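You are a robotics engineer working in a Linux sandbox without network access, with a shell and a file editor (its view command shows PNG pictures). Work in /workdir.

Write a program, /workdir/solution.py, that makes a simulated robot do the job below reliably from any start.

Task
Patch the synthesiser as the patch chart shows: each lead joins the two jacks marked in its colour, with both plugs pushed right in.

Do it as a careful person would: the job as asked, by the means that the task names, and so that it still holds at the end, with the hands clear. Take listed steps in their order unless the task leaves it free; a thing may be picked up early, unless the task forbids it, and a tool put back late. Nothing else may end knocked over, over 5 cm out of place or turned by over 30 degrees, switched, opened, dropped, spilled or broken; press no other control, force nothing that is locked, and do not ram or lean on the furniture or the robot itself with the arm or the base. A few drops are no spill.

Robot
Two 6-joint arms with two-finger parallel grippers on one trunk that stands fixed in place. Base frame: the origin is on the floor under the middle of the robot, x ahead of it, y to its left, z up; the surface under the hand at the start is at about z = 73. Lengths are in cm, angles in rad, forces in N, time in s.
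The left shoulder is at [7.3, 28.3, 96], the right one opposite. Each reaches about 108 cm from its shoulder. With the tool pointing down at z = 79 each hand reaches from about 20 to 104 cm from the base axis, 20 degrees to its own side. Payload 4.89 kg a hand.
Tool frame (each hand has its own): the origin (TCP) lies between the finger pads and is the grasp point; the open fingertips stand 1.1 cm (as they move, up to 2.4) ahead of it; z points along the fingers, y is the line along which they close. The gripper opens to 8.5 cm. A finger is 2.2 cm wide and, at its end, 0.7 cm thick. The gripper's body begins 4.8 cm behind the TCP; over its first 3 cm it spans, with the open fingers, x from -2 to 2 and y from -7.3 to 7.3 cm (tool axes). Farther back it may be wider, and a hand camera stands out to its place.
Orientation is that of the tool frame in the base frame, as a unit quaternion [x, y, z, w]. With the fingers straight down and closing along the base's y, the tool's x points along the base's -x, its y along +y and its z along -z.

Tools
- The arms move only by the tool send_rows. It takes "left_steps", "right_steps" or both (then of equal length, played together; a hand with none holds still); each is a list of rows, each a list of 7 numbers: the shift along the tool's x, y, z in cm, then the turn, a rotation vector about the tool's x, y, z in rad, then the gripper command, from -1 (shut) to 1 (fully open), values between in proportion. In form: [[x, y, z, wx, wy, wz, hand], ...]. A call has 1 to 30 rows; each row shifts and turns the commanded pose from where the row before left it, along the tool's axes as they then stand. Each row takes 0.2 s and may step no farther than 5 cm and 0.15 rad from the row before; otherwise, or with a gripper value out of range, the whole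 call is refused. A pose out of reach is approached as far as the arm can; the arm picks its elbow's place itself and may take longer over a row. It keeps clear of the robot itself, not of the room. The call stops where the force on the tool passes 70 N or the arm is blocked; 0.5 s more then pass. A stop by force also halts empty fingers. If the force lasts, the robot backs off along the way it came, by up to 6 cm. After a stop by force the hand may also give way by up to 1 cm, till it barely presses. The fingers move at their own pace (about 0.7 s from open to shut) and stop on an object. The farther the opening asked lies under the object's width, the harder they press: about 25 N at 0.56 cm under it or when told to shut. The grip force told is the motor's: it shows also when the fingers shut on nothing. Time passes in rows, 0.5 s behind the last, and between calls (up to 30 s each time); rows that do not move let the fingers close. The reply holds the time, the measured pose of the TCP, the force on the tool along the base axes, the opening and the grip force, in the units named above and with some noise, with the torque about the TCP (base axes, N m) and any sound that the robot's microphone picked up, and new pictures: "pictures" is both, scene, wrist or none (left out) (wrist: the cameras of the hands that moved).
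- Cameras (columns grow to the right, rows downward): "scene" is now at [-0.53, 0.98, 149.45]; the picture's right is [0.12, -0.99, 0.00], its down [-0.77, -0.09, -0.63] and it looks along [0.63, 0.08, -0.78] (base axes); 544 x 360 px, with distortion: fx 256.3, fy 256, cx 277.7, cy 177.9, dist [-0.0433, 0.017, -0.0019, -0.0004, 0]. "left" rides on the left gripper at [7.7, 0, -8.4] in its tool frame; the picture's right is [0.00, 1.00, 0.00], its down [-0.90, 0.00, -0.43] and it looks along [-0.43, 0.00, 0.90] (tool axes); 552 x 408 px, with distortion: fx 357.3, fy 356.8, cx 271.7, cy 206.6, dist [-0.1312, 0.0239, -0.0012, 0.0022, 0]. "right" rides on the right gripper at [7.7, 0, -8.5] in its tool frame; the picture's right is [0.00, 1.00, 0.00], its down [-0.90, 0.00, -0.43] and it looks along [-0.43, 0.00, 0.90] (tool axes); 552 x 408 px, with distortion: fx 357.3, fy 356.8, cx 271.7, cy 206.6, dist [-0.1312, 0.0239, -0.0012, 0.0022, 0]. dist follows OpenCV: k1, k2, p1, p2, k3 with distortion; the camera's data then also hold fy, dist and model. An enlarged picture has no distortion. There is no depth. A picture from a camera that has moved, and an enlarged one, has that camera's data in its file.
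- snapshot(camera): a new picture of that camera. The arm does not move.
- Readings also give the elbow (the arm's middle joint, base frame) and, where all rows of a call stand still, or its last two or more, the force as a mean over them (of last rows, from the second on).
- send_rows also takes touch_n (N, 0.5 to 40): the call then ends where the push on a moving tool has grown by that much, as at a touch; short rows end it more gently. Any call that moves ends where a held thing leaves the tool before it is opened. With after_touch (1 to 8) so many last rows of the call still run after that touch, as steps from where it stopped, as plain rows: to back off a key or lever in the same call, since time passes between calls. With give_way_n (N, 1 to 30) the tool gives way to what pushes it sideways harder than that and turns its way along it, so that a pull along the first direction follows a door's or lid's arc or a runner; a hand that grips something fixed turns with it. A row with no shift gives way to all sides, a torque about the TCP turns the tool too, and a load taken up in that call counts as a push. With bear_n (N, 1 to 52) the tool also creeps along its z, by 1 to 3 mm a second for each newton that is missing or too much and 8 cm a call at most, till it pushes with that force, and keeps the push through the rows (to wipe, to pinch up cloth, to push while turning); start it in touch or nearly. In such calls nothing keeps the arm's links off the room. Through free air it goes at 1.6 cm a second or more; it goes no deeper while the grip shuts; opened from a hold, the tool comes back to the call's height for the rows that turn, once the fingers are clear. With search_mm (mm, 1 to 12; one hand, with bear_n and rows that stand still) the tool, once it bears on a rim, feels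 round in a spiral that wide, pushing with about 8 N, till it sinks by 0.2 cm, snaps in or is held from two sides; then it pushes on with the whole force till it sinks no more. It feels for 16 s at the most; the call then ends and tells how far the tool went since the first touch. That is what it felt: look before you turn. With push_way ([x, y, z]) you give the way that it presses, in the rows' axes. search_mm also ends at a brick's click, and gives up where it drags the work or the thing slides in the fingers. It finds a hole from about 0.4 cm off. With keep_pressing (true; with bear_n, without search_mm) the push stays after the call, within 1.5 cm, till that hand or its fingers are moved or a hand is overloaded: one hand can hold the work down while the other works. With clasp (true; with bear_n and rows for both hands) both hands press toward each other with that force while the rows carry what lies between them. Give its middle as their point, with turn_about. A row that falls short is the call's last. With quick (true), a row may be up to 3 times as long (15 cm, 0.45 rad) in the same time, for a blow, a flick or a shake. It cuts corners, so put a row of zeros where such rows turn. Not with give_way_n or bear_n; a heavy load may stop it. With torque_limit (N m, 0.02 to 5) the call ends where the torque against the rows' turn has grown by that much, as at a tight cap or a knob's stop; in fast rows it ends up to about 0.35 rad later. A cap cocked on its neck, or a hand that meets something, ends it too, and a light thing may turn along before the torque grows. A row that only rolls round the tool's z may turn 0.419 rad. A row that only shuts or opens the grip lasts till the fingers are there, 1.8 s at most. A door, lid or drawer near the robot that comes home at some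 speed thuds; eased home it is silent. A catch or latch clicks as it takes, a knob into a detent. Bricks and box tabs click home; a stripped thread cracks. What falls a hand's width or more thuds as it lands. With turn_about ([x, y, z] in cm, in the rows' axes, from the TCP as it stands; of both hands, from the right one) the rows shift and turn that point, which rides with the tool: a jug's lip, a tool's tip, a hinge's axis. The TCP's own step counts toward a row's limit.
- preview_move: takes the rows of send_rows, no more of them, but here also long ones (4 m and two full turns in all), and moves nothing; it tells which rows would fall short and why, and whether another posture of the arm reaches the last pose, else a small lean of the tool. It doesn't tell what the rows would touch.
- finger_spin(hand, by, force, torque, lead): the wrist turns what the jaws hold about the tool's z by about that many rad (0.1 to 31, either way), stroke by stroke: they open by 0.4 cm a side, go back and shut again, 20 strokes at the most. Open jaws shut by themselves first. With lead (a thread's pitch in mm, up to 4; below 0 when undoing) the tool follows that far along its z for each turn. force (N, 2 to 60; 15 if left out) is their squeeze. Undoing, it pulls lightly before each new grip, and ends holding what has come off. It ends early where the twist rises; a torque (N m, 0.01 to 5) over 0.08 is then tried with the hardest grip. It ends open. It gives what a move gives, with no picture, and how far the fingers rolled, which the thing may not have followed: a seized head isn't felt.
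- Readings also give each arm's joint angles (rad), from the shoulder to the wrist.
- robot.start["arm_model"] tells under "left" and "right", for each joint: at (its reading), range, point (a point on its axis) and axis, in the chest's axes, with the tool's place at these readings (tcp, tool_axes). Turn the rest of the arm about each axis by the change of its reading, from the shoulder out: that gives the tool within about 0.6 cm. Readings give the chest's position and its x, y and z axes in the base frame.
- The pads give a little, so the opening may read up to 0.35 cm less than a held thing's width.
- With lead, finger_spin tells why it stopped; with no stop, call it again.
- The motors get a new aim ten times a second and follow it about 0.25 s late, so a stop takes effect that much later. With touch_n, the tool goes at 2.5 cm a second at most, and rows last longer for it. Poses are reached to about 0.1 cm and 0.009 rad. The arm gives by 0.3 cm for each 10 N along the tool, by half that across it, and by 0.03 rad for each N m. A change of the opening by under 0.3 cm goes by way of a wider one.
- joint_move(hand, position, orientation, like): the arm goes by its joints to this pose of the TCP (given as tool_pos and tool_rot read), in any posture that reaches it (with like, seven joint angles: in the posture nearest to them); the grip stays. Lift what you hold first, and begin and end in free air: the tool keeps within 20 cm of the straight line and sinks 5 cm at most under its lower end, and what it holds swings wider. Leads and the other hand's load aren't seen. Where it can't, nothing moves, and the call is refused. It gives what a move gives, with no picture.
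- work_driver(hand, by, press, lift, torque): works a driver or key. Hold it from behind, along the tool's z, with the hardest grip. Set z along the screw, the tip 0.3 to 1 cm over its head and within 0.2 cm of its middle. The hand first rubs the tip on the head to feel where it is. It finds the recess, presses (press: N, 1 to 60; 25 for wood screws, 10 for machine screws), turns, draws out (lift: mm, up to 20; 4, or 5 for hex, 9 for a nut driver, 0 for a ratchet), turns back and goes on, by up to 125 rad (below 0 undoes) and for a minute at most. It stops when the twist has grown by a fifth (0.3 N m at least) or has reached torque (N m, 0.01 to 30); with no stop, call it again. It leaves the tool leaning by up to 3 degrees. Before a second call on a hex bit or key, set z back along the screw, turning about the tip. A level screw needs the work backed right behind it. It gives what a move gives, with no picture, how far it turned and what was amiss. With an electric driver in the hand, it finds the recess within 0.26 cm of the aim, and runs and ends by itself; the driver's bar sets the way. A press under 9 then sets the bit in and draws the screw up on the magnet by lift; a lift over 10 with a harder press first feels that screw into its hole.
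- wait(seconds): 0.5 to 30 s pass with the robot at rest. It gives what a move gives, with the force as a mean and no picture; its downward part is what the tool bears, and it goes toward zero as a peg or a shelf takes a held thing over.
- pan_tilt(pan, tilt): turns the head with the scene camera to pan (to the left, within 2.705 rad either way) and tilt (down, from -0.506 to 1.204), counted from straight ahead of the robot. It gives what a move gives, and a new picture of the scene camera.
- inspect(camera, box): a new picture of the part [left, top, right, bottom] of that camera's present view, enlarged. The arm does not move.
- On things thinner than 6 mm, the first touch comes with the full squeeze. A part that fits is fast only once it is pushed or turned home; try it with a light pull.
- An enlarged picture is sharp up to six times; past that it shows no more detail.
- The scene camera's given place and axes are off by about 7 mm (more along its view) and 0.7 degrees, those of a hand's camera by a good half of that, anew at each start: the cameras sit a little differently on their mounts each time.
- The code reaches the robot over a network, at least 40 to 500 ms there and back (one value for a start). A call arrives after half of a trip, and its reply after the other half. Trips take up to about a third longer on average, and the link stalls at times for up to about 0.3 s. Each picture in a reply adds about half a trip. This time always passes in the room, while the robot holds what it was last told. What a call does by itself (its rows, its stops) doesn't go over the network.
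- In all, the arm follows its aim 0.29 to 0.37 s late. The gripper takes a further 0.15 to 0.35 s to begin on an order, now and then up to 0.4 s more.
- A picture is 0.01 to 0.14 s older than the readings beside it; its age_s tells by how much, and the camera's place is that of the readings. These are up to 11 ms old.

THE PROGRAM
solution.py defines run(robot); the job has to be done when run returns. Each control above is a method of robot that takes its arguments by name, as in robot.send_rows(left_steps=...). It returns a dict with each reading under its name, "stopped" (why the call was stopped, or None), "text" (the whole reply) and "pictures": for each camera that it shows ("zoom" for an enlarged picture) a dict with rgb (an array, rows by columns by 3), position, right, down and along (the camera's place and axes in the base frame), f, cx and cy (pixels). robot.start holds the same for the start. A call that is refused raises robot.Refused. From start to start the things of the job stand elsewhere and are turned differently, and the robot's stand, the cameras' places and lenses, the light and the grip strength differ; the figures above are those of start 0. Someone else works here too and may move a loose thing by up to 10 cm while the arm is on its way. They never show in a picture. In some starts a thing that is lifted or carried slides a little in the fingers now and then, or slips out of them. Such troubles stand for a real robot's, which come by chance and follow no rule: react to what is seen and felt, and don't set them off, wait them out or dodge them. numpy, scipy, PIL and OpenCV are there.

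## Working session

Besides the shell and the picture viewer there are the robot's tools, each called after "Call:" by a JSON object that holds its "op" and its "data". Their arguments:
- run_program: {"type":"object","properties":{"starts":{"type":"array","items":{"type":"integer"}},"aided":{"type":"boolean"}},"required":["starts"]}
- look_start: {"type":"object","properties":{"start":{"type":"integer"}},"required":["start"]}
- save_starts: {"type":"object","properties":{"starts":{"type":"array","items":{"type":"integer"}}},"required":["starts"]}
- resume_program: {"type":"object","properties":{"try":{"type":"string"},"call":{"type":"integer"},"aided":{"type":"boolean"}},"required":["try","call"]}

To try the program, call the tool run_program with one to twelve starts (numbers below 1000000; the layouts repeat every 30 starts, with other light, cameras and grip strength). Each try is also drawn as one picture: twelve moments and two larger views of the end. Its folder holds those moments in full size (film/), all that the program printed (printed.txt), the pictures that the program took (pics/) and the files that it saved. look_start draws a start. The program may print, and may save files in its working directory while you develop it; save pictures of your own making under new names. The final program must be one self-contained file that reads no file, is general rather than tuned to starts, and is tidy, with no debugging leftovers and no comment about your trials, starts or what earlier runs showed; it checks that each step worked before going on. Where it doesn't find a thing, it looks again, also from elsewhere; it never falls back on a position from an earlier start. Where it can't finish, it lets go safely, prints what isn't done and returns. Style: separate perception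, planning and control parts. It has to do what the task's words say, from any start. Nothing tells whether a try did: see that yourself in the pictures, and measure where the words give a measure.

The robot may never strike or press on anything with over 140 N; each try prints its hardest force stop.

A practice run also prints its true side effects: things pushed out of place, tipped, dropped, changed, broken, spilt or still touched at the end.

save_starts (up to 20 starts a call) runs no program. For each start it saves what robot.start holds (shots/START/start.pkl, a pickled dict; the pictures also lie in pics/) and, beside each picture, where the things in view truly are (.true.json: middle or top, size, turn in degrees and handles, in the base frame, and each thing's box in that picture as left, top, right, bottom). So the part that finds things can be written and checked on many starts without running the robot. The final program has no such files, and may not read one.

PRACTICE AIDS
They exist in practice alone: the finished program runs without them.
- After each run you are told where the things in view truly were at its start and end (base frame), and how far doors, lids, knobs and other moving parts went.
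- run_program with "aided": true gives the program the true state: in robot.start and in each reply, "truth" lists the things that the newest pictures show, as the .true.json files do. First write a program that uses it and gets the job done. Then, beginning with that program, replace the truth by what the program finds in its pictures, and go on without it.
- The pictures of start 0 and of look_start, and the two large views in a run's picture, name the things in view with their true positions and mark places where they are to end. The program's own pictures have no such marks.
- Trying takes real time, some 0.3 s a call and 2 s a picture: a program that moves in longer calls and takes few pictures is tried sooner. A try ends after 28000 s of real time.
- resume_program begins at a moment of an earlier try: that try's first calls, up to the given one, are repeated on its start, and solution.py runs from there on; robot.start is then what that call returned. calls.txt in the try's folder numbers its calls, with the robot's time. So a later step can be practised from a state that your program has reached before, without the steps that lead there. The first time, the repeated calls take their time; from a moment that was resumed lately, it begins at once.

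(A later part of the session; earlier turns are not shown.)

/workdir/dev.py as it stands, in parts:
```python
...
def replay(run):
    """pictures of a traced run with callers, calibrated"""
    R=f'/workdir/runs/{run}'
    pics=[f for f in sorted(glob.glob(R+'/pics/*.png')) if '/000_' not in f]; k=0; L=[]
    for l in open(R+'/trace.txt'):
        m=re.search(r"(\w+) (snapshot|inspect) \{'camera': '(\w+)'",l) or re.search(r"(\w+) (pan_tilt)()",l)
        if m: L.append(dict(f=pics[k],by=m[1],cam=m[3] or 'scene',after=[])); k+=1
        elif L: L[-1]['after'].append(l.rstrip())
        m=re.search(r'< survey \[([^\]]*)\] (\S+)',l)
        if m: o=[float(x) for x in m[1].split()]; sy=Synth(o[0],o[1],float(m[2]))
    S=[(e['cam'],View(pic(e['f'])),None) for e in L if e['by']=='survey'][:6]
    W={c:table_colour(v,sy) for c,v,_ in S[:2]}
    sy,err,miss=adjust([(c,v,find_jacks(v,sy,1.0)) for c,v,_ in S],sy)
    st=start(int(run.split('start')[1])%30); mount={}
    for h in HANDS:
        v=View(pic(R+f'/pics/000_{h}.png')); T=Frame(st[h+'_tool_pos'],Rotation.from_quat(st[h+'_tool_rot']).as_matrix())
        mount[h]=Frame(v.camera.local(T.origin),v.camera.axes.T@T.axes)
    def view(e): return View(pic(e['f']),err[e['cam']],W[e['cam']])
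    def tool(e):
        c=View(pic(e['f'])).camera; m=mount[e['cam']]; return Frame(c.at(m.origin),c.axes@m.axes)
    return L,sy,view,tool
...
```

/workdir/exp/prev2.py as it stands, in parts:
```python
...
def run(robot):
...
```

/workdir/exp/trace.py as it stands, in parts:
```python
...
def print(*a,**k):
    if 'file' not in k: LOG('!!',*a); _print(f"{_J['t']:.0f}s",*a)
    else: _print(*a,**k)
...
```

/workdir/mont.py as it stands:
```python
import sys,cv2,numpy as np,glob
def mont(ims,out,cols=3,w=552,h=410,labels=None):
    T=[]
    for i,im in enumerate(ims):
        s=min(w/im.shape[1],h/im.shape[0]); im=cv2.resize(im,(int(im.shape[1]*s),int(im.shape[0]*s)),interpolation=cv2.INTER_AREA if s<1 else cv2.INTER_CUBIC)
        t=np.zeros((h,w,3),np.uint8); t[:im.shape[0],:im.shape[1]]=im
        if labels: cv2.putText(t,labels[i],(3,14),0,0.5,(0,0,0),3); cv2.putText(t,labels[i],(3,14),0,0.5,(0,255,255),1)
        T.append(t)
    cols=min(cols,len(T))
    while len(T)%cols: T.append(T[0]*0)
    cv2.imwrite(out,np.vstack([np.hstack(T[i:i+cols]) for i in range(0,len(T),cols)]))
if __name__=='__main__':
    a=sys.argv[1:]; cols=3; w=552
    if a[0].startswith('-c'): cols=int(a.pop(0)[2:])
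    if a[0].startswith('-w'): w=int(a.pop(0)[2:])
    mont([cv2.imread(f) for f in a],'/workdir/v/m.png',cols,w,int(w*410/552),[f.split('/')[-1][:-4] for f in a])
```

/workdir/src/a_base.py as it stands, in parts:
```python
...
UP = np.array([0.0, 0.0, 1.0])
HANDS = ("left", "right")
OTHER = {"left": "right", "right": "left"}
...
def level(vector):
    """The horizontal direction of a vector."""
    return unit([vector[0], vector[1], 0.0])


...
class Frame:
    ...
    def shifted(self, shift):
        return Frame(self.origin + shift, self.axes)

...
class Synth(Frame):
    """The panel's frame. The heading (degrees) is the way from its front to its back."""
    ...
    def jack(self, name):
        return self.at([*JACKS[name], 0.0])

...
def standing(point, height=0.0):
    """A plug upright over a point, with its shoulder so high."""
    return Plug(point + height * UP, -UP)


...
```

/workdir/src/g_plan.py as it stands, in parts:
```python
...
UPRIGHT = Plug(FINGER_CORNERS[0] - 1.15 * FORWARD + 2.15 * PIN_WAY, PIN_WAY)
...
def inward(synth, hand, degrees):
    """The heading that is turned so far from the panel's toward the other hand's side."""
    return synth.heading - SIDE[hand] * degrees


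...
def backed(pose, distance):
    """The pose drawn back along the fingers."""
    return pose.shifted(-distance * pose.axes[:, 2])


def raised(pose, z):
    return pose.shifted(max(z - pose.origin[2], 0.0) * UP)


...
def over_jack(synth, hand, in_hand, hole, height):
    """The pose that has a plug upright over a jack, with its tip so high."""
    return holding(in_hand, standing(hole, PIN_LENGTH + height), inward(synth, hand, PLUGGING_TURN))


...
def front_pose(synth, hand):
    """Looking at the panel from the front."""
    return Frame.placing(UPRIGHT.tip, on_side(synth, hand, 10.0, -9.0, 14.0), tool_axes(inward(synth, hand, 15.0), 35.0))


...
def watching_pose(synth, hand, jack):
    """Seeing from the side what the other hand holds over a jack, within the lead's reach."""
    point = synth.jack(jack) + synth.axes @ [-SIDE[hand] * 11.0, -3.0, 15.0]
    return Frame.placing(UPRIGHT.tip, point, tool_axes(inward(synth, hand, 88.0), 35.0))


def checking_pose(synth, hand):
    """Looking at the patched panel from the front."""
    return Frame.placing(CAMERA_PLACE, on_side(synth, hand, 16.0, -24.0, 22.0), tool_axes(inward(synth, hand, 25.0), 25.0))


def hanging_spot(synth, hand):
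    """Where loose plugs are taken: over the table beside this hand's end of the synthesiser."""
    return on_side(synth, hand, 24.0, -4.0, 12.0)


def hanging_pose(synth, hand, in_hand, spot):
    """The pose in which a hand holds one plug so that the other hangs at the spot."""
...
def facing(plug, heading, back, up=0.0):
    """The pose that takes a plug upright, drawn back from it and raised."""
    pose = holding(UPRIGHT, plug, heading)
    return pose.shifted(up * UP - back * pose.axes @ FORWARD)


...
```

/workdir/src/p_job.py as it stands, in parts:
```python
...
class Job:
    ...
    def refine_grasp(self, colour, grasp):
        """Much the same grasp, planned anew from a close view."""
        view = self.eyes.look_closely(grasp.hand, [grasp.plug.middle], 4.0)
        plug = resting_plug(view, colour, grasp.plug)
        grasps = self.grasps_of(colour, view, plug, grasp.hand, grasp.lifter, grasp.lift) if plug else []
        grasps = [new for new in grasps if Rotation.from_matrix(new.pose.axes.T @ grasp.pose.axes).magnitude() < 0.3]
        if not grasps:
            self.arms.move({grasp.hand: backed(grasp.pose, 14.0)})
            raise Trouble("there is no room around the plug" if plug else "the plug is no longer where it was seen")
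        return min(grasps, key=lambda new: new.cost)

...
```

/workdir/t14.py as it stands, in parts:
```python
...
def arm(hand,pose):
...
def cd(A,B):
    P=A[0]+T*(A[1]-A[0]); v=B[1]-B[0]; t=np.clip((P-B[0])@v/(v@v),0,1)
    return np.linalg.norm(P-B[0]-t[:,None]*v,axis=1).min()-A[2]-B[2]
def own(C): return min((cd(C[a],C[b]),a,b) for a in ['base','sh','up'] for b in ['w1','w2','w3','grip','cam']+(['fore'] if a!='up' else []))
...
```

```bash
cd /workdir && cat > t16.py <<'E'
from t14 import *
S=pickle.load(open('synths.pkl','rb')); print(type(S), list(S.items())[:2] if isinstance(S,dict) else S[:2])
E
python3 t16.py; sed -n 1,200p src/c_synth.py
```

```text
<class 'dict'> [(0, (np.float64(57.96522801069619), np.float64(9.453766972269584), np.float64(-2.5))), (1, (np.float64(58.217917644574314), np.float64(-1.3459906976019618), np.float64(7.5)))]
# ======================================================================================
# Perception: the synthesiser
# ======================================================================================

def find_case(view):
    """Rough place of the synthesiser in a view from the head: a pale panel with dark knobs
    between two dark cheeks, over a dark front. None if there is no such thing."""
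    step = 0.4
    shape = grid(19.5, 12.5, step)
    u, v = np.abs(shape[..., 0]), shape[..., 1]
    model = np.zeros(u.shape, np.float32)
    model[(u < CASE_HALF[0]) & (v < CASE_HALF[1]) & (v > -CASE_HALF[1] - 3.0)] = -0.8
    model[(u < PANEL_HALF[0]) & (v < -PANEL_HALF[1]) & (v > -PANEL_HALF[1] - 3.0)] = -1.2
    model[(u < PANEL_HALF[0]) & (np.abs(v) < PANEL_HALF[1])] = 0.1
    for knob in KNOB_PLACES:
        model[np.hypot(shape[..., 0] - knob[0], (v - knob[1] - 0.6) / 1.4) < 0.9] = -1.5
    model, brightness, best = blur(model, 0.8), view.brightness(), (0.6, None)
    area = grid(60.0, 50.0, step)
    for heading in np.arange(-45.0, 45.1, 2.5):
        trial = Synth(65.0, 0.0, heading)
        plan, _ = view.resample(brightness, trial.at(area))
        place, score = peak(cv2.matchTemplate(plan, model, cv2.TM_CCOEFF_NORMED))
        if score > best[0]:
            best = score, trial.nudged(*(area[0, 0, :2] - shape[0, 0, :2] + place * step), 0.0)
    return best[1]


def table_colour(view, synth):
    """The colour of the grey table around the synthesiser."""
    area = grid(26.0, 14.0, 0.5, -CASE_HEIGHT)
    colours, shown = view.resample(view.rgb, synth.at(area))
    colours = colours[shown & np.any(np.abs(area[..., :2]) > CASE_HALF + 3.5, -1)].astype(float)
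    pale = colours.min(1) >= 0.7 * np.percentile(colours.min(1), 90)
    return np.median(colours[pale], 0)


def jack_likeness(view, synth, points, step):
    """How much each point of a grid on the panel looks like a jack: a dark hole in a grey ring."""
    radius = np.linalg.norm(grid(0.8, 0.8, step)[..., :2], axis=-1)
    model = blur(np.where(radius < 0.2, -1.0, np.where(radius < 0.52, -0.45, 0.0)).astype(np.float32), 0.06 / step)
    plan, shown = view.resample(view.rgb.astype(np.float32).mean(2), synth.at(points))
    border = len(model) // 2
    scores = cv2.matchTemplate(cv2.copyMakeBorder(plan, *[border] * 4, cv2.BORDER_REPLICATE), model,
                               cv2.TM_CCOEFF_NORMED)
    return scores * cv2.erode(shown.astype(np.uint8), np.ones(model.shape, np.uint8))


def find_hole(view, synth, place):
    """The middle of a free jack near this place on the panel; None if none is seen."""
    step, inner = 0.03, slice(28, -28)
    patch = grid(1.3, 1.3, step) + [*place, 0.0]
    where, score = peak(jack_likeness(view, synth, patch, step)[inner, inner])
    return synth.at(patch[inner, inner][0, 0] + [*(where * step), 0.0]) if score > 0.8 else None


def find_jacks(view, synth, reach):
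    """The jacks' pixels in a view, by their number, when the panel is within reach of its guess."""
    step = 0.08
    area = grid(14.0 + reach, 5.5 + reach, step)
    likeness = np.maximum(jack_likeness(view, synth, area, step), 0) ** 3
    slack = cv2.dilate(likeness, np.ones((5, 5), np.uint8))
    shifts, best = grid(reach, reach, step)[..., :2], (-1.0, None)
    for degrees in np.arange(-3.0, 3.1, 0.75):
        places = (JACK_PLACES @ turned(UP, degrees).T)[:, :2]
        total = sum(sample(slack, (place + shifts - area[0, 0, :2]) / step) for place in places)
        where, score = peak(blur(total, 1.5))
        if score > best[0]:
            best = score, places + shifts[0, 0] + where * step
    holes = [find_hole(view, synth, place) for place in best[1]]
    return {number: view.pixel(hole) for number, hole in enumerate(holes) if hole is not None}


def adjust(sightings, synth):
    """The panel's place and each camera's mount error, from (camera, view, jack pixels)."""
    cameras = sorted({camera for camera, _, _ in sightings})
    spread = np.concatenate([np.repeat([0.8, 0.015] if camera == "scene" else [0.4, 0.008], 3) for camera in cameras])

    def unpack(x):
        return Synth(*x[:4]), dict(zip(cameras, x[4:].reshape(-1, 6)))

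    def misses(x):
        panel, errors = unpack(x)
        pixel_misses = [View(view.picture, errors[camera]).pixel(panel.at(JACK_PLACES[list(jacks)]))
                        - list(jacks.values()) for camera, view, jacks in sightings]
        return np.r_[np.concatenate(pixel_misses).ravel() / 0.15, x[4:] / spread, (x[3] - synth.origin[2]) / 0.3]

    start = np.r_[synth.origin[:2], synth.heading, synth.origin[2], np.zeros(len(spread))]
    fit = least_squares(misses, start, loss="soft_l1", f_scale=2.0, x_scale="jac")
    return (*unpack(fit.x), 0.15 * np.median(np.abs(fit.fun[:-len(spread) - 1])))




class PanelPrint:
    """What is printed on the panel, learnt from views of it, to find the panel again by."""

    STEP, HALF = 0.1, (15.5, 7.0)

    def __init__(self, views, synth):
        area = grid(*self.HALF, self.STEP)
        plans = [self._ink(view, synth, area) for view in views]
        seen = sum(clear for _, clear in plans)
        self.known = ((seen > 0) & (area[..., 1] < KNOB_PLACES[0, 1] - 1.5)).astype(np.float32)
        self.ink = sum(ink for ink, _ in plans) / np.maximum(seen, 1) * self.known

    @staticmethod
    def _ink(view, synth, area):
        """The print as seen from above, and where neither a lead nor a finger hides it."""
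        plan, shown = view.resample(view.brightness(), synth.at(area))
        coloured, _ = view.resample(view.coloured(), synth.at(area))
        paper = cv2.morphologyEx(plan, cv2.MORPH_CLOSE, np.ones((13, 13), np.uint8))
        clear = shown & (coloured < 0.3) & (paper > np.log(0.6 * view.white.mean()))
        clear = cv2.erode(clear.astype(np.float32), np.ones((7, 7), np.uint8))
        ink = np.clip(paper - plan, 0.0, 0.7) * clear
        return (blur(ink, 1.0) - blur(ink, 6.0)) * clear, clear

    def _match(self, view, synth, reach):
        ink, clear = self._ink(view, synth, grid(self.HALF[0] + reach, self.HALF[1] + reach, self.STEP))
        shared, ours, theirs = (cv2.matchTemplate(image, model, cv2.TM_CCORR) for image, model in
                                ((ink, self.ink), (clear, self.ink ** 2), (ink ** 2, self.known)))
        enough = ours > 0.12 * np.sum(self.ink ** 2)
        place, score = peak(enough * shared / np.sqrt(np.maximum(ours * theirs, 1e-6)))
        return score, synth.nudged(*(place * self.STEP - reach), 0.0)

    def search(self, view, synth):
        """The panel in a view, when it may have been moved by a hand's width; None if it isn't."""
        score, synth = max((self._match(view, synth.nudged(0, 0, degrees), 12.0) for degrees in range(-30, 31, 2)),
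                           key=lambda match: match[0])
        return self.find(view, synth, 1.0) if score > 0.5 else None

    def find(self, view, synth, reach):
        """The panel in a view, within reach of its guess and a few degrees; None if it isn't."""
        score, synth = max((self._match(view, synth.nudged(0, 0, degrees), reach) for degrees in range(-4, 5)),
                           key=lambda match: match[0])
        if score < 0.5:
            return None
        area = grid(*self.HALF, self.STEP)
        ink, clear = self._ink(view, synth, area)
        weight = clear * self.known
        gain = np.sum(ink * self.ink) / np.sum(weight * self.ink ** 2)

        def misses(x):
            back = ((area - [x[0], x[1], 0.0]) @ turned(UP, x[2]) - area[0, 0])[..., :2] / self.STEP
            model = map_coordinates(self.ink, back[weight > 0].T[::-1], output=float, order=1, mode="nearest")
            return gain * model - ink[weight > 0]

        return synth.nudged(*least_squares(misses, np.zeros(3), loss="soft_l1", f_scale=0.05, max_nfev=12).x)


# ======================================================================================
# Perception: the chart
# ======================================================================================

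def find_chart(view, synth):
    """The frame of the chart's diagram: where the layout of the jacks covers the most discs."""
    step = 0.3
    area = grid(55.0, 30.0, step, CHART_HEIGHT - CASE_HEIGHT) + [0.0, 40.0, 0.0]
    scale, coloured = view.pixels_per_cm(synth.at(area.mean((0, 1)))), view.coloured()
    discs = np.clip(blur(coloured, 0.5 * scale) - blur(coloured, 1.5 * scale), 0.0, 0.4)
    slope = turned([1, 0, 0], CHART_SLOPE)
    marks = CHART_SCALE * JACK_PLACES @ slope.T
    plans = {z: np.multiply(*view.resample(discs, synth.at(area + z * UP))) for z in set(marks[:, 2])}
    best = -1.0, None
    for degrees in np.arange(-24.0, 24.1, 2.0):
        total = sum(shifted(plans[z], shift[:2] / step) for shift, z in zip(marks @ turned(UP, degrees).T, marks[:, 2]))
        place, score = peak(blur(total, 1.0))
        if score > best[0]:
            best = score, Frame(synth.at(area[0, 0] + [*(place * step), 0.0]), synth.axes @ turned(UP, degrees) @ slope)
    return best[1]


def read_chart(view, chart):
    """The two jacks of each colour; None unless the whole diagram is seen and makes sense."""
    patch = {}
    for name, place in zip(JACKS, CHART_SCALE * JACK_PLACES):
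        paper, shown = view.resample(view.brightness(), chart.at(place + grid(1.8, 1.8, 0.2)))
        if not shown.all() or np.median(paper) < np.log(0.55 * view.white.mean()):
            return None
        for colour, likeness in view.likeness.items():
            if view.resample(likeness, chart.at(place + grid(0.4, 0.4, 0.2)))[0].mean() > 0.55:
                patch.setdefault(colour, []).append(name)
    return patch if patch and all(len(names) == 2 for names in patch.values()) else None
```

```bash
cd /workdir && cat > t16.py <<'E'
from t14 import *
S=pickle.load(open('synths.pkl','rb'))
HANDP=('grip','fing','fl','fr','cam')
def margin(P):
    C={h:arm(h,p) for h,p in P.items()}
    if None in C.values(): return -20,-20,-20
    o=min(own(c[0])[0]-4 for c in C.values()); far=min(81.7-c[1]['D'] for c in C.values())
    b=min(cd(C['left'][0][a],C['right'][0][b]) for a in C['left'][0] for b in C['right'][0] if not(a in HANDP and b in HANDP))-2 if len(P)==2 else 99
    return o,b,far
if __name__=='__main__':
  for s,(x,y,hd) in sorted(S.items(),key=lambda k:k[1][0]):
    sy=Synth(x,y,hd); R={}
    for side in HANDS:
        spot=hanging_spot(sy,side)
        for taker in HANDS:
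            hold=hanging_pose(sy,OTHER[taker],UPRIGHT,spot); e=standing(spot,-1.3)
            R['hang',side[0],taker[0]]=np.min([margin({OTHER[taker]:hold,taker:p}) for p in (facing(e,inward(sy,taker,18),11,4),facing(e,inward(sy,taker,45),6),facing(e,inward(sy,taker,45),0))],0)
    for h,js in (('left',['OSC PULSE','OSC PITCH','FILTER OUT']),('right',['FILTER IN','ENV OUT','AMP IN'])):
        L=[]
        for j in js:
            p=over_jack(sy,h,UPRIGHT,sy.jack(j),-1.4); cl=p.shifted(1.8*UP-4*level(-p.axes[:,0])); w=watching_pose(sy,OTHER[h],j)
            L+=[[margin({h:q,OTHER[h]:w}) for q in (p,backed(over_jack(sy,h,UPRIGHT,sy.jack(j),2),7.5),backed(cl,8),raised(backed(cl,8),92),raised(backed(cl,8),99))]]
        R['plug',h[0]]=np.min(L,0)
    R['check']=margin({h:checking_pose(sy,h) for h in HANDS}); R['front']=margin({h:front_pose(sy,h) for h in HANDS})
    print(f'{s:2d} {x:.0f} {y:3.0f} {hd:5.1f}',' '.join(f"{k[1]}{k[2]} {v[0]:3.0f}/{v[1]:2.0f}" for k,v in R.items() if k[0]=='hang'),'| plug',*[f"{R['plug',h][:,0].round()} {R['plug',h][:,1].min():.0f}" for h in 'lr'],'ck',round(R['check'][0]),round(R['front'][0]),round(R['front'][1]))
E
python3 t16.py
```

```text
17 49   9   5.0 ll -20/-20 lr  16/-3 rl  19/ 8 rr  -2/ 8 | plug [ 2. -2. -6. -5. -0.] 7 [14. 13. 10. 11. 12.] 7 ck 6 7 12
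 9 51   4   0.0 ll  -5/ 8 lr  20/ 2 rl  20/ 8 rr  -4/ 8 | plug [ 7.  3. -1. -0.  3.] 7 [15. 11.  8.  8. 10.] 7 ck 9 10 12
 5 54   3  -7.5 ll  -2/ 8 lr  22/ 6 rl  19/ 8 rr  -3/ 8 | plug [ 9.  4. -1.  0.  4.] 7 [16. 13. 10. 11. 12.] 7 ck 10 11 12
28 55   8  -7.5 ll  -0/ 8 lr  22/ 3 rl  19/ 8 rr   0/ 8 | plug [ 8.  2. -3. -2.  2.] 7 [19. 16. 14. 14. 16.] 7 ck 9 10 12
16 56   8   7.5 ll  -4/ 8 lr  20/ 4 rl  22/ 8 rr   3/ 8 | plug [8. 4. 1. 1. 5.] 7 [17. 15. 12. 13. 14.] 7 ck 10 11 12
19 56   8  -2.5 ll  -2/ 8 lr  22/ 5 rl  21/ 8 rr   2/ 8 | plug [ 9.  4. -1.  0.  4.] 7 [19. 16. 14. 14. 15.] 7 ck 10 11 12
20 57   1  -2.5 ll  -2/ 8 lr  21/ 8 rl  20/ 8 rr  -2/ 8 | plug [12.  8.  4.  5.  7.] 7 [16. 12.  9. 10. 12.] 7 ck 13 14 12
 2 57  -2 -22.5 ll   9/ 8 lr  25/ 8 rl  18/ 8 rr  -7/ 8 | plug [15. 11.  7.  7.  9.] 7 [16. 14. 12. 13. 14.] 7 ck 16 16 12
22 57   7 -10.0 ll   3/ 8 lr  23/ 6 rl  19/ 8 rr   1/ 8 | plug [10.  5.  0.  1.  4.] 7 [19. 17. 15. 15. 17.] 7 ck 11 12 12
 0 58   9  -2.5 ll  -1/ 8 lr  22/ 5 rl  20/ 8 rr   4/ 8 | plug [ 9.  4. -1.  0.  4.] 7 [20. 18. 15. 16. 17.] 7 ck 11 11 12
 1 58  -1   7.5 ll  -1/ 8 lr  20/ 8 rl  23/ 8 rr   2/ 8 | plug [15. 12.  9. 10. 12.] 7 [16. 12.  8.  9. 11.] 7 ck 14 15 12
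14 58  -8   7.5 ll   3/ 8 lr  20/ 8 rl  23/ 6 rr   2/ 8 | plug [18. 16. 14. 14. 16.] 7 [14.  9.  5.  6.  8.] 7 ck 12 12 12
24 58   5   0.0 ll  -2/ 8 lr  21/ 8 rl  21/ 8 rr   2/ 8 | plug [11.  7.  3.  4.  7.] 7 [18. 15. 12. 13. 14.] 7 ck 12 13 12
 8 59   4  -2.5 ll  -0/ 8 lr  22/ 8 rl  21/ 8 rr   1/ 8 | plug [12.  8.  4.  4.  7.] 7 [18. 15. 12. 13. 14.] 7 ck 13 14 12
21 60  -6  10.0 ll   3/ 8 lr  20/ 8 rl  24/ 8 rr   4/ 8 | plug [18. 16. 14. 14. 16.] 7 [15. 11.  7.  7. 10.] 7 ck 13 14 12
29 62   7  -5.0 ll   4/ 8 lr  23/ 8 rl  22/ 8 rr   5/ 8 | plug [13.  9.  4.  5.  7.] 7 [21. 19. 16. 16. 18.] 7 ck 14 15 12
27 63  -1 -12.5 ll   8/ 8 lr  25/ 8 rl  20/ 8 rr   1/ 8 | plug [17. 13.  9. 10. 12.] 7 [18. 15. 13. 13. 15.] 7 ck 17 18 12
10 63   3   7.5 ll   0/ 8 lr  21/ 8 rl  24/ 8 rr   6/ 8 | plug [15. 12.  9.  9. 11.] 7 [19. 17. 14. 14. 15.] 7 ck 16 17 12
12 63  -7 -15.0 ll  11/ 8 lr  25/ 8 rl  20/ 8 rr  -2/ 8 | plug [19. 16. 13. 13. 15.] 7 [16. 13. 10. 11. 12.] 7 ck 15 16 12
18 63  13  -2.5 ll   4/ 8 lr  24/ 6 rl  21/ 8 rr   9/ 8 | plug [12.  7.  3.  4.  6.] 7 [22. 22. 20. 20. 21.] 7 ck 13 14 12
 6 64   4   5.0 ll   2/ 8 lr  22/ 8 rl  24/ 8 rr   7/ 8 | plug [15. 12.  9.  9. 11.] 7 [20. 18. 15. 15. 17.] 7 ck 16 17 12
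11 64   9   5.0 ll   1/ 8 lr  22/ 8 rl  24/ 8 rr   9/ 8 | plug [14. 10.  6.  7.  9.] 7 [21. 20. 17. 18. 19.] 7 ck 14 15 12
23 64   4   2.5 ll   2/ 8 lr  22/ 8 rl  23/ 8 rr   7/ 8 | plug [15. 12.  8.  9. 11.] 7 [20. 18. 15. 16. 17.] 7 ck 16 17 12
25 65  -1   0.0 ll   5/ 8 lr  23/ 8 rl  23/ 8 rr   4/ 8 | plug [17. 14. 11. 12. 13.] 7 [19. 16. 13. 13. 15.] 7 ck 17 18 12
13 67   2   2.5 ll   6/ 8 lr  23/ 8 rl  24/ 8 rr   8/ 8 | plug [18. 15. 12. 12. 14.] 7 [21. 19. 16. 16. 17.] 7 ck 18 19 12
26 69  -2  -5.0 ll  11/ 8 lr  25/ 8 rl  23/ 8 rr   6/ 8 | plug [20. 17. 14. 15. 16.] 7 [20. 18. 16. 16. 17.] 7 ck 19 20 12
 7 70   7  -7.5 ll  12/ 8 lr  25/ 8 rl  23/ 8 rr  11/ 8 | plug [19. 15. 12. 12. 13.] 7 [23. 22. 20. 21. 21.] 7 ck 19 20 12
 3 73  -1 -10.0 ll  15/ 8 lr  25/ 8 rl  23/ 8 rr   9/ 8 | plug [21. 19. 16. 17. 18.] 7 [22. 21. 18. 19. 20.] 7 ck 21 22 12
15 77  -8  -5.0 ll  17/ 8 lr  25/ 8 rl  25/ 8 rr  11/ 8 | plug [23. 23. 21. 21. 22.] 7 [22. 21. 18. 19. 19.] 7 ck 21 22 12
 4 80   0   7.5 ll  15/ 8 lr  25/ 8 rl  26/ 8 rr  19/ 8 | plug [23. 22. 20. 20. 21.] 7 [24. 24. 22. 22. 23.] 7 ck 24 25 12
```

```bash
cd /workdir && sed -n 905,934p runs/020_start5/trace.txt | cut -c1-200; sed -n 947,975p runs/020_start5/trace.txt | cut -c1-200;  grep -h '^\S* *\S* *grasp' runs/020_start{0,11,14,18}/trace.txt | cut -c1-150
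```

```text
[566 1114.1]    enter 4 R [46.71, -0.22, 82.74] F[0.4, -0.6, -0.3] g1.02 
[567 1115.2]    settle 1 R [46.67, -0.2, 82.81] F[0.9, 0.5, 0.3] g1.02 
[568 1117.1]    enter 5 R [46.62, -0.23, 82.06] F[1.1, -3.2, 2.8] g1.02 
[568 1117.1] > push_home blue right
[569 1119.5]    push_home 8 R [46.56, -0.27, 81.08] F[3.9, -1.3, 9.8] g1.02  heard: snap
[570 1119.5]    height_in inspect {'camera': 'right', 'box': [227, 207, 317, 373]}
[570 1119.5] fit plug_height 1 blue [48.27 -0.22 77.97] [-0.01  0.   -1.  ] moved [ 0.01 -0.04 -0.2 ] ag 0.992 err [ 0.08 -0.02 -0.03] tilt 0.7/1
[571 1122.4]    leave_plug 1 R [46.56, -0.27, 81.08] F[-0.2, 0.3, -0.7] g1.7 
[572 1124.7]    leave_plug 7 R [36.54, -0.66, 87.79] F[0.5, -0.2, 0.0] g1.7 
[572 1124.7] > pick_up yellow
[573 1128.7]    stand_by 15 L [49.34, 24.35, 105.5] F[0.2, 0.3, -0.7] g1.66 R [43.45, -16.97, 105.46] F[0.9, 0.3, 0.4] g1.7 
[574 1128.7]    views_of_table snapshot {'camera': 'left'}
[574 1128.7] track True 0.04 [52.9   2.69 77.97] -7.81
[574 1128.7] fit lying_plugs 1 yellow [37.59 21.75 73.48] [-0.96  0.27 -0.  ] moved [-0.02 -0.07  0.  ] ag 0.993 err [ 0.04 -0.05 -0.02] tilt 89.9/90
[574 1128.7] grasp yellow right left 5.5 [-16.65 -16.72  -2.37] z [ 0.25 -0.07 -0.97] 2.4 -0.4
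[575 1134.5]    pick_up 17 L [61.28, 26.82, 100.06] F[-0.3, 0.2, -0.2] g2.37 R [37.26, 21.69, 80.25] F[0.8, 0.4, 0.0] g2.34 
[576 1134.5]    refine_grasp inspect {'camera': 'right', 'box': [187, 128, 363, 305]}
[576 1134.5] fit resting_plug 1 yellow [37.7  21.73 73.43] [-0.96  0.28  0.01] moved [ 0.11 -0.03 -0.07] ag 0.979 err [ 0.15 -0.08 -0.08] tilt 90.5/90
[577 1137.0]    pick_up 3 R [38.68, 21.28, 77.29] F[-0.1, -1.1, 0.7] g2.34 
[578 1139.4]    pick_up 7 R [38.71, 21.61, 75.6] F[0.2, -0.2, 0.9] g2.34 stopped in row 7 (right hand): TOUCH
[579 1141.1]    pick_up 1 R [38.72, 21.6, 75.63] F[-0.1, 0.1, 0.1] g0.98 
[579 1141.1] > draw_out yellow
[580 1142.1]    draw_out 1 R [38.59, 21.34, 75.94] F[0.7, -0.2, 0.8] g0.98 
[581 1144.2]    grip_cheek 6 L [58.44, 18.68, 87.44] F[-1.1, 0.6, -0.8] g2.37 
[582 1144.2]    track snapshot {'camera': 'left'}
[582 1144.2] track True 0.06 [52.89  2.63 77.97] -7.81
[583 1146.9]    grip_cheek 4 L [58.76, 18.5, 81.11] F[0.6, -0.2, 0.1] g2.37 
[584 1148.0]    settle 1 L [58.67, 18.6, 81.24] F[0.1, -0.2, 0.4] g2.37 
[585 1149.0]    settle 1 L [58.57, 18.64, 81.32] F[-0.6, 0.0, 0.7] g2.37 
[586 1150.1]    settle 1 L [58.67, 18.6, 81.28] F[-0.7, -0.6, 0.4] g2.37 
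[596 1179.2] !! yellow lead: the right hand fell short of its goal
[597 1180.4]    attempt wait {'seconds': 0.5}
[597 1180.4] > draw_out yellow
[598 1182.5]    grip_cheek 6 L [58.44, 18.59, 87.35] F[0.4, -0.2, 0.7] g2.36 
[599 1182.5]    track snapshot {'camera': 'left'}
[599 1182.5] track True 0.20 [53.07  2.43 77.97] -7.86
[600 1185.3]    grip_cheek 4 L [58.87, 18.44, 81.11] F[0.6, -0.2, 0.3] g2.36 
[601 1186.4]    settle 1 L [58.85, 18.34, 81.36] F[0.1, 0.1, 0.1] g2.36 
[602 1187.4]    settle 1 L [58.84, 18.44, 81.25] F[1.5, -0.4, 0.5] g2.36 
[603 1188.5]    settle 1 L [58.74, 18.45, 81.27] F[0.1, -0.2, -0.1] g2.36 
[604 1190.5]    grip_cheek 6 L [58.83, 18.35, 80.84] F[0.0, 0.1, 0.4] g2.4 stopped in row 6 (left hand): TOUCH
[605 1191.9]    grip_cheek 1 L [58.87, 18.49, 80.89] F[-0.6, 7.0, 3.0] g1.19 
[606 1195.0]    draw_out 11 L [58.52, 16.86, 85.23] F[2.6, 6.0, -10.3] g1.19 
[607 1200.3]    draw_out 29 R [38.83, 11.51, 109.03] F[0.3, 0.0, -3.5] g0.98 stopped in row 23 (right hand): TOUCH
[608 1201.8]    draw_out 3 R [38.75, 11.55, 105.14] F[1.5, -0.7, 0.2] g0.98 
[609 1203.8]    draw_out 6 L [58.43, 15.76, 87.63] F[0.1, 0.3, -13.2] g1.19 
[610 1208.7]    draw_out 20 R [32.88, 11.21, 112.91] F[0.4, -0.4, -0.1] g0.98 
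[611 1212.3]    set_down 14 L [58.68, 18.1, 81.64] F[-3.8, -2.6, -13.4] g1.19 
[612 1214.8]    set_down 8 L [58.74, 18.22, 81.06] F[-2.1, -1.6, -13.6] g1.19 
[613 1216.2]    leave_cheek 1 L [58.88, 18.28, 81.16] F[-0.1, 0.5, -0.3] g2.35 
[614 1218.3]    leave_cheek 6 L [61.44, 26.35, 99.98] F[0.0, -0.1, 0.5] g2.35 
[614 1218.3] > take_loose_plug yellow left
[615 1222.6]    take_loose_plug 17 R [39.29, -25.14, 119.42] F[0.3, 0.6, -0.1] g0.95 
[616 1226.5]    find_loose_plug 15 L [34.32, -15.14, 95.46] F[0.6, 0.9, -0.9] g5.94 
[617 1226.5]    find_loose_plug snapshot {'camera': 'left'}
[618 1226.5]    watch_till_still inspect {'camera': 'left', 'box': [185, 126, 284, 224]}
[618 1226.5] fit watch_till_still 1 yellow [ 43.04 -22.07  84.27] [ 0.    0.25 -0.97] moved [-1.84  1.23  1.06] ag 0.998 err [ 0.84 -0.54 -0.47] tilt 14.4/11
[619 1229.1]    watch_till_still wait {'seconds': 0.7}
[620 1229.1]    watch_till_still inspect {'camera': 'left', 'box': [177, 119, 293, 235]}
[150  257.4] grasp purple right None 0.0 [33.57  4.11 -2.58] z [ 0.  0. -1.] 1.7 -1.67
[228  391.1] grasp yellow left None 0.0 [-27.29  -7.06  -2.57] z [ 0.  0. -1.] 2.4 -1.96
[304  515.7] grasp blue right None 0.0 [21.1  33.05 -2.38] z [ 0.47  0.32 -0.82] 2.4 -0.91
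[161  284.7] grasp purple right None 0.0 [ 26.74 -10.1   -2.59] z [ 0.  0. -1.] 2.4 -1.96
[226  401.9] grasp blue right None 0.0 [ 19.99 -12.95  -2.59] z [ 0.  0. -1.] 2.4 -1.93
[290  520.2] grasp yellow right left 5.5 [ -6.65 -14.11  -2.38] z [ 0.26  0.03 -0.97] 2.4 -0.39
[138  224.0] grasp purple right None 0.0 [28.44  2.04 -2.53] z [ 0.  0. -1.] 2.4 -1.92
[203  334.4] grasp blue right None 0.0 [26.82 24.95 -2.33] z [ 0.53 -0.22 -0.82] 2.4 -1.23
[269  442.6] grasp yellow left None 0.0 [-19.15  26.9   -2.33] z [ 0.57  0.02 -0.82] 2.4 -1.55
[159  313.0] grasp purple right None 0.0 [28.27 -7.19 -2.59] z [ 0.  0. -1.] 2.4 -1.94
[222  436.4] grasp blue left right 5.5 [ 17.95 -16.32  -2.38] z [ 0.26  0.01 -0.97] 2.4 -0.38
[299  605.5] grasp yellow right left 5.5 [-10.34 -18.66  -2.38] z [ 0.25  0.08 -0.97] 2.4 -0.42
```

```bash
cd /workdir && cat > t17.py <<'E'
from dev import *
L,sy,view,tool=replay('020_start5')
fs=[e['f'] for e in L if e['by']=='refine_grasp' and any('no longer' in a for a in e['after'])]
print(len(fs))
L1,sy1,view1,tool1=replay('020_start1')
fs1=[e['f'] for e in L1 if e['by']=='refine_grasp' and any('no longer' in a for a in e['after'])]
print(len(fs1))
for LL in (L,L1):
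  for e in LL:
    if e['by']=='refine_grasp' and any('no longer' in a for a in e['after']): print(e['f'],[a[:150] for a in e['after'] if 'fit' in a][:1])
import subprocess; subprocess.run(['python3','mont.py','-c4','-w330']+fs[:8]+fs1[:4])
E
python3 t17.py
```

```text
6
8
/workdir/runs/020_start5/pics/1017_left.png []
/workdir/runs/020_start5/pics/1072_left.png []
/workdir/runs/020_start5/pics/1082_left.png []
/workdir/runs/020_start5/pics/1112_left.png []
/workdir/runs/020_start5/pics/1163_right.png []
/workdir/runs/020_start5/pics/833_left.png []
/workdir/runs/020_start1/pics/307_right.png []
/workdir/runs/020_start1/pics/792_right.png []
/workdir/runs/020_start1/pics/797_right.png []
/workdir/runs/020_start1/pics/935_zoom.png []
/workdir/runs/020_start1/pics/949_zoom.png []
/workdir/runs/020_start1/pics/953_zoom.png []
/workdir/runs/020_start1/pics/967_zoom.png []
/workdir/runs/020_start1/pics/974_zoom.png []
```

```bash
cd /workdir && sed -i "s|pics=\[f for f in sorted(glob.glob(R+'/pics/\*.png'))|pics=[f for f in sorted(glob.glob(R+'/pics/*.png'),key=lambda f:int(f.split('/')[-1].split('_')[0]))|" dev.py && python3 t17.py
```

```text
6
8
/workdir/runs/020_start5/pics/137_zoom.png []
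/workdir/runs/020_start5/pics/197_zoom.png []
/workdir/runs/020_start5/pics/207_zoom.png []
/workdir/runs/020_start5/pics/250_zoom.png []
/workdir/runs/020_start5/pics/330_zoom.png []
/workdir/runs/020_start5/pics/1444_zoom.png []
/workdir/runs/020_start1/pics/707_zoom.png []
/workdir/runs/020_start1/pics/1116_zoom.png []
/workdir/runs/020_start1/pics/1123_zoom.png []
/workdir/runs/020_start1/pics/1236_zoom.png []
/workdir/runs/020_start1/pics/1253_zoom.png []
/workdir/runs/020_start1/pics/1259_zoom.png []
/workdir/runs/020_start1/pics/1265_zoom.png []
/workdir/runs/020_start1/pics/1271_zoom.png []
```

View /workdir/v/m.png

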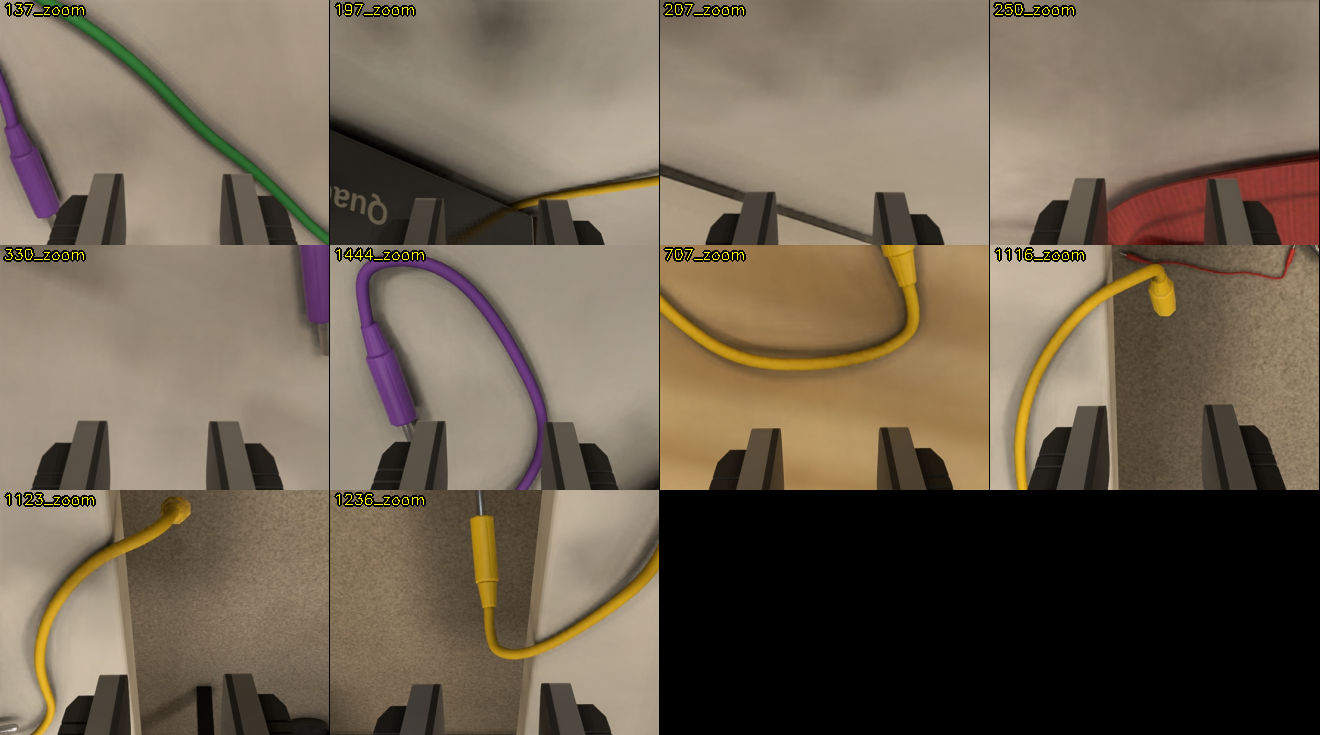

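```bash
cd /workdir && for n in 186 277 294 364 488; do sed -n "$((n-9)),${n}p" runs/020_start5/trace.txt | grep -v 'track\|snapshot' | cut -c1-190; echo; done
```

```text
[111  200.1] fit lying_plugs 1 green [ 81.23 -26.14  73.48] [ 0.99 -0.15  0.  ] moved [-0.1   0.04  0.  ] ag 0.983 err [ 28.34  -6.08 -19.32] tilt 90.2/12
[111  200.1] fit lying_plugs 1 green [ 70.84 -24.43  73.47] [-0.97  0.24 -0.01] moved [-1.22  0.28 -0.  ] ag 0.953 err [ 20.11  -4.8  -19.32] tilt 89.6/12
[111  200.1] fit lying_plugs 1 green [ 74.68 -25.28  73.47] [-0.99  0.1  -0.01] moved [-1.03  0.09 -0.  ] ag 0.959 err [ 23.97  -5.5  -19.32] tilt 89.4/12
[111  200.1] grasp green right None 0.0 [24.61 22.55 -2.58] z [ 0.  0. -1.] 2.4 -1.93
[112  205.6]    pick_up 14 L [49.2, 24.38, 105.52] F[-0.7, 0.3, -0.5] g2.43 R [72.11, -24.44, 80.29] F[-0.9, 0.0, -0.4] g2.43  heard: thud, thud
[113  205.6]    refine_grasp inspect {'camera': 'right', 'box': [177, 135, 353, 312]}
[114  207.6]    refine_grasp 3 R [71.94, -24.95, 89.56] F[0.0, 0.0, 0.4] g2.43 
[114  207.6] !! green lead: the plug is no longer where it was seen

[164  303.1] fit lying_plugs 1 green [34.9   6.05 73.48] [-0.84 -0.54  0.  ] moved [ 0.17  0.03 -0.  ] ag 0.918 err [  2.92   4.75 -12.22] tilt 90.1/22
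[164  303.1] fit lying_plugs 1 green [39.22  9.51 73.47] [-0.69 -0.72 -0.01] moved [-0.82 -0.93 -0.  ] ag 0.913 err [  7.09   8.4  -12.22] tilt 89.7/22
[164  303.1] fit lying_plugs 1 green [52.68 22.92 73.51] [0.67 0.74 0.02] moved [0.78 0.99 0.01] ag 0.874 err [ 19.04  20.21 -12.21] tilt 90.9/22
[164  303.1] fit lying_plugs 1 green [41.52 11.88 73.47] [-0.77 -0.63 -0.01] moved [-1.14 -0.91 -0.  ] ag 0.952 err [  9.47  10.68 -12.22] tilt 89.5/22
[164  303.1] grasp green left None 0.0 [ -8.18 -12.09  -2.38] z [ 0.44  0.36 -0.82] 2.4 -1.53
[165  308.4]    pick_up 15 L [40.08, 10.57, 79.72] F[-0.7, 0.1, -0.7] g2.37 R [43.76, -17.23, 105.43] F[-0.2, 0.5, -0.2] g2.4 
[166  308.4]    refine_grasp inspect {'camera': 'left', 'box': [191, 114, 361, 285]}
[167  310.3]    refine_grasp 3 L [35.78, 7.43, 87.0] F[0.6, -0.3, -0.7] g2.37 
[167  310.3] !! green lead: the plug is no longer where it was seen

[172  318.8]    views_of_table 5 L [50.09, 31.25, 105.73] F[-0.1, 0.7, -0.2] g2.37 R [61.27, -23.51, 105.58] F[0.0, -0.5, 0.0] g2.4 
[173  318.8] fit lying_plugs 1 green [ 78.29 -15.92  73.48] [-0.51 -0.86 -0.  ] moved [ 0.17  0.22 -0.  ] ag 0.954 err [  9.35   6.33 -12.82] tilt 90.0/29
[173  318.8] fit lying_plugs 1 green [ 79.96 -13.18  73.47] [-0.57 -0.82 -0.01] moved [-0.96 -1.41 -0.  ] ag 0.947 err [ 11.09   9.02 -12.82] tilt 89.6/29
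[173  318.8] grasp green right None 0.0 [14.41 27.82 -2.38] z [ 0.29  0.49 -0.82] 2.4 -1.39
[174  324.4]    pick_up 17 L [49.29, 24.32, 105.5] F[0.0, 0.2, 0.1] g2.37 R [76.98, -18.02, 79.54] F[-0.1, -0.4, -0.1] g2.4  heard: thud
[175  324.4]    refine_grasp inspect {'camera': 'right', 'box': [183, 123, 358, 299]}
[176  326.2]    refine_grasp 3 R [74.76, -22.18, 87.15] F[0.2, -0.3, 0.1] g2.4 
[176  326.2] !! green lead: the plug is no longer where it was seen

[211  402.5]    stand_by 11 L [49.16, 24.36, 105.79] F[-0.4, -0.3, -0.9] g1.77 R [43.68, -17.32, 105.41] F[-1.0, 0.2, -0.5] g6.07 
[212  402.5] fit lying_plugs 1 green [ 46.46 -28.77  73.48] [-0.92  0.38 -0.  ] moved [ 0.27 -0.08 -0.  ] ag 0.993 err [ 0.17  0.12 -0.02] tilt 90.0/90
[212  402.5] fit lying_plugs 1 green [ 41.23 -47.85  73.48] [ 1.   -0.09 -0.  ] moved [-0.1   0.01 -0.  ] ag 0.990 err [-0.17  0.06 -0.22] tilt 90.0/97
[212  402.5] grasp green right None 0.0 [51.62 -6.32 -2.57] z [ 0.  0. -1.] 2.4 -1.86
[213  407.7]    pick_up 14 L [49.13, 24.23, 105.36] F[0.0, -0.1, -0.3] g2.42 R [39.9, -47.67, 80.53] F[0.3, 1.2, 0.1] g2.44 
[214  407.7]    refine_grasp inspect {'camera': 'right', 'box': [183, 134, 357, 308]}
[215  409.6]    refine_grasp 3 R [39.88, -47.73, 89.38] F[0.1, -0.3, 0.1] g2.44 
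[215  409.6] !! green lead: the plug is no longer where it was seen

[286  534.6]    stand_by 11 L [49.04, 24.56, 105.75] F[-0.3, 1.2, 0.6] g1.64 R [43.74, -17.52, 105.58] F[-0.2, -0.1, -0.6] g6.04 
[287  534.6] fit lying_plugs 1 purple [ 41.67 -11.89  73.48] [-0.13  0.99 -0.  ] moved [ 0.02 -0.01  0.  ] ag 0.989 err [-0.49 -0.08 -0.02] tilt 90.0/90
[287  534.6] fit lying_plugs 1 purple [ 66.49 -18.95  73.48] [ 0.32 -0.95 -0.  ] moved [-0.07  0.09 -0.  ] ag 0.994 err [-0.17 -0.1  -0.02] tilt 90.0/90
[287  534.6] grasp purple right None 0.0 [18.46 15.64 -2.57] z [ 0.  0. -1.] 2.4 -1.97
[288  540.7]    pick_up 16 L [49.31, 24.21, 105.41] F[0.1, 0.4, -0.2] g2.36 R [65.88, -17.68, 80.39] F[0.7, 0.3, 0.5] g2.44 
[289  540.7]    refine_grasp inspect {'camera': 'right', 'box': [188, 135, 363, 310]}
[290  542.6]    refine_grasp 3 R [66.08, -17.72, 89.58] F[-0.1, 0.3, -0.6] g2.44 
[290  542.6] !! purple lead: the plug is no longer where it was seen
```

```bash
cd /workdir && python3 mont.py -c3 -w440 runs/020_start5/pics/13[3-6]_*.png runs/020_start5/pics/19[3-6]_*.png runs/020_start5/pics/20[4-6]_*.png; ls runs/020_start5/pics/13[3-6]_*.png runs/020_start5/pics/19[3-6]_*.png runs/020_start5/pics/20[4-6]_*.png
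```

```text
runs/020_start5/pics/135_right.png
runs/020_start5/pics/193_left.png
runs/020_start5/pics/195_right.png
runs/020_start5/pics/205_right.png
```

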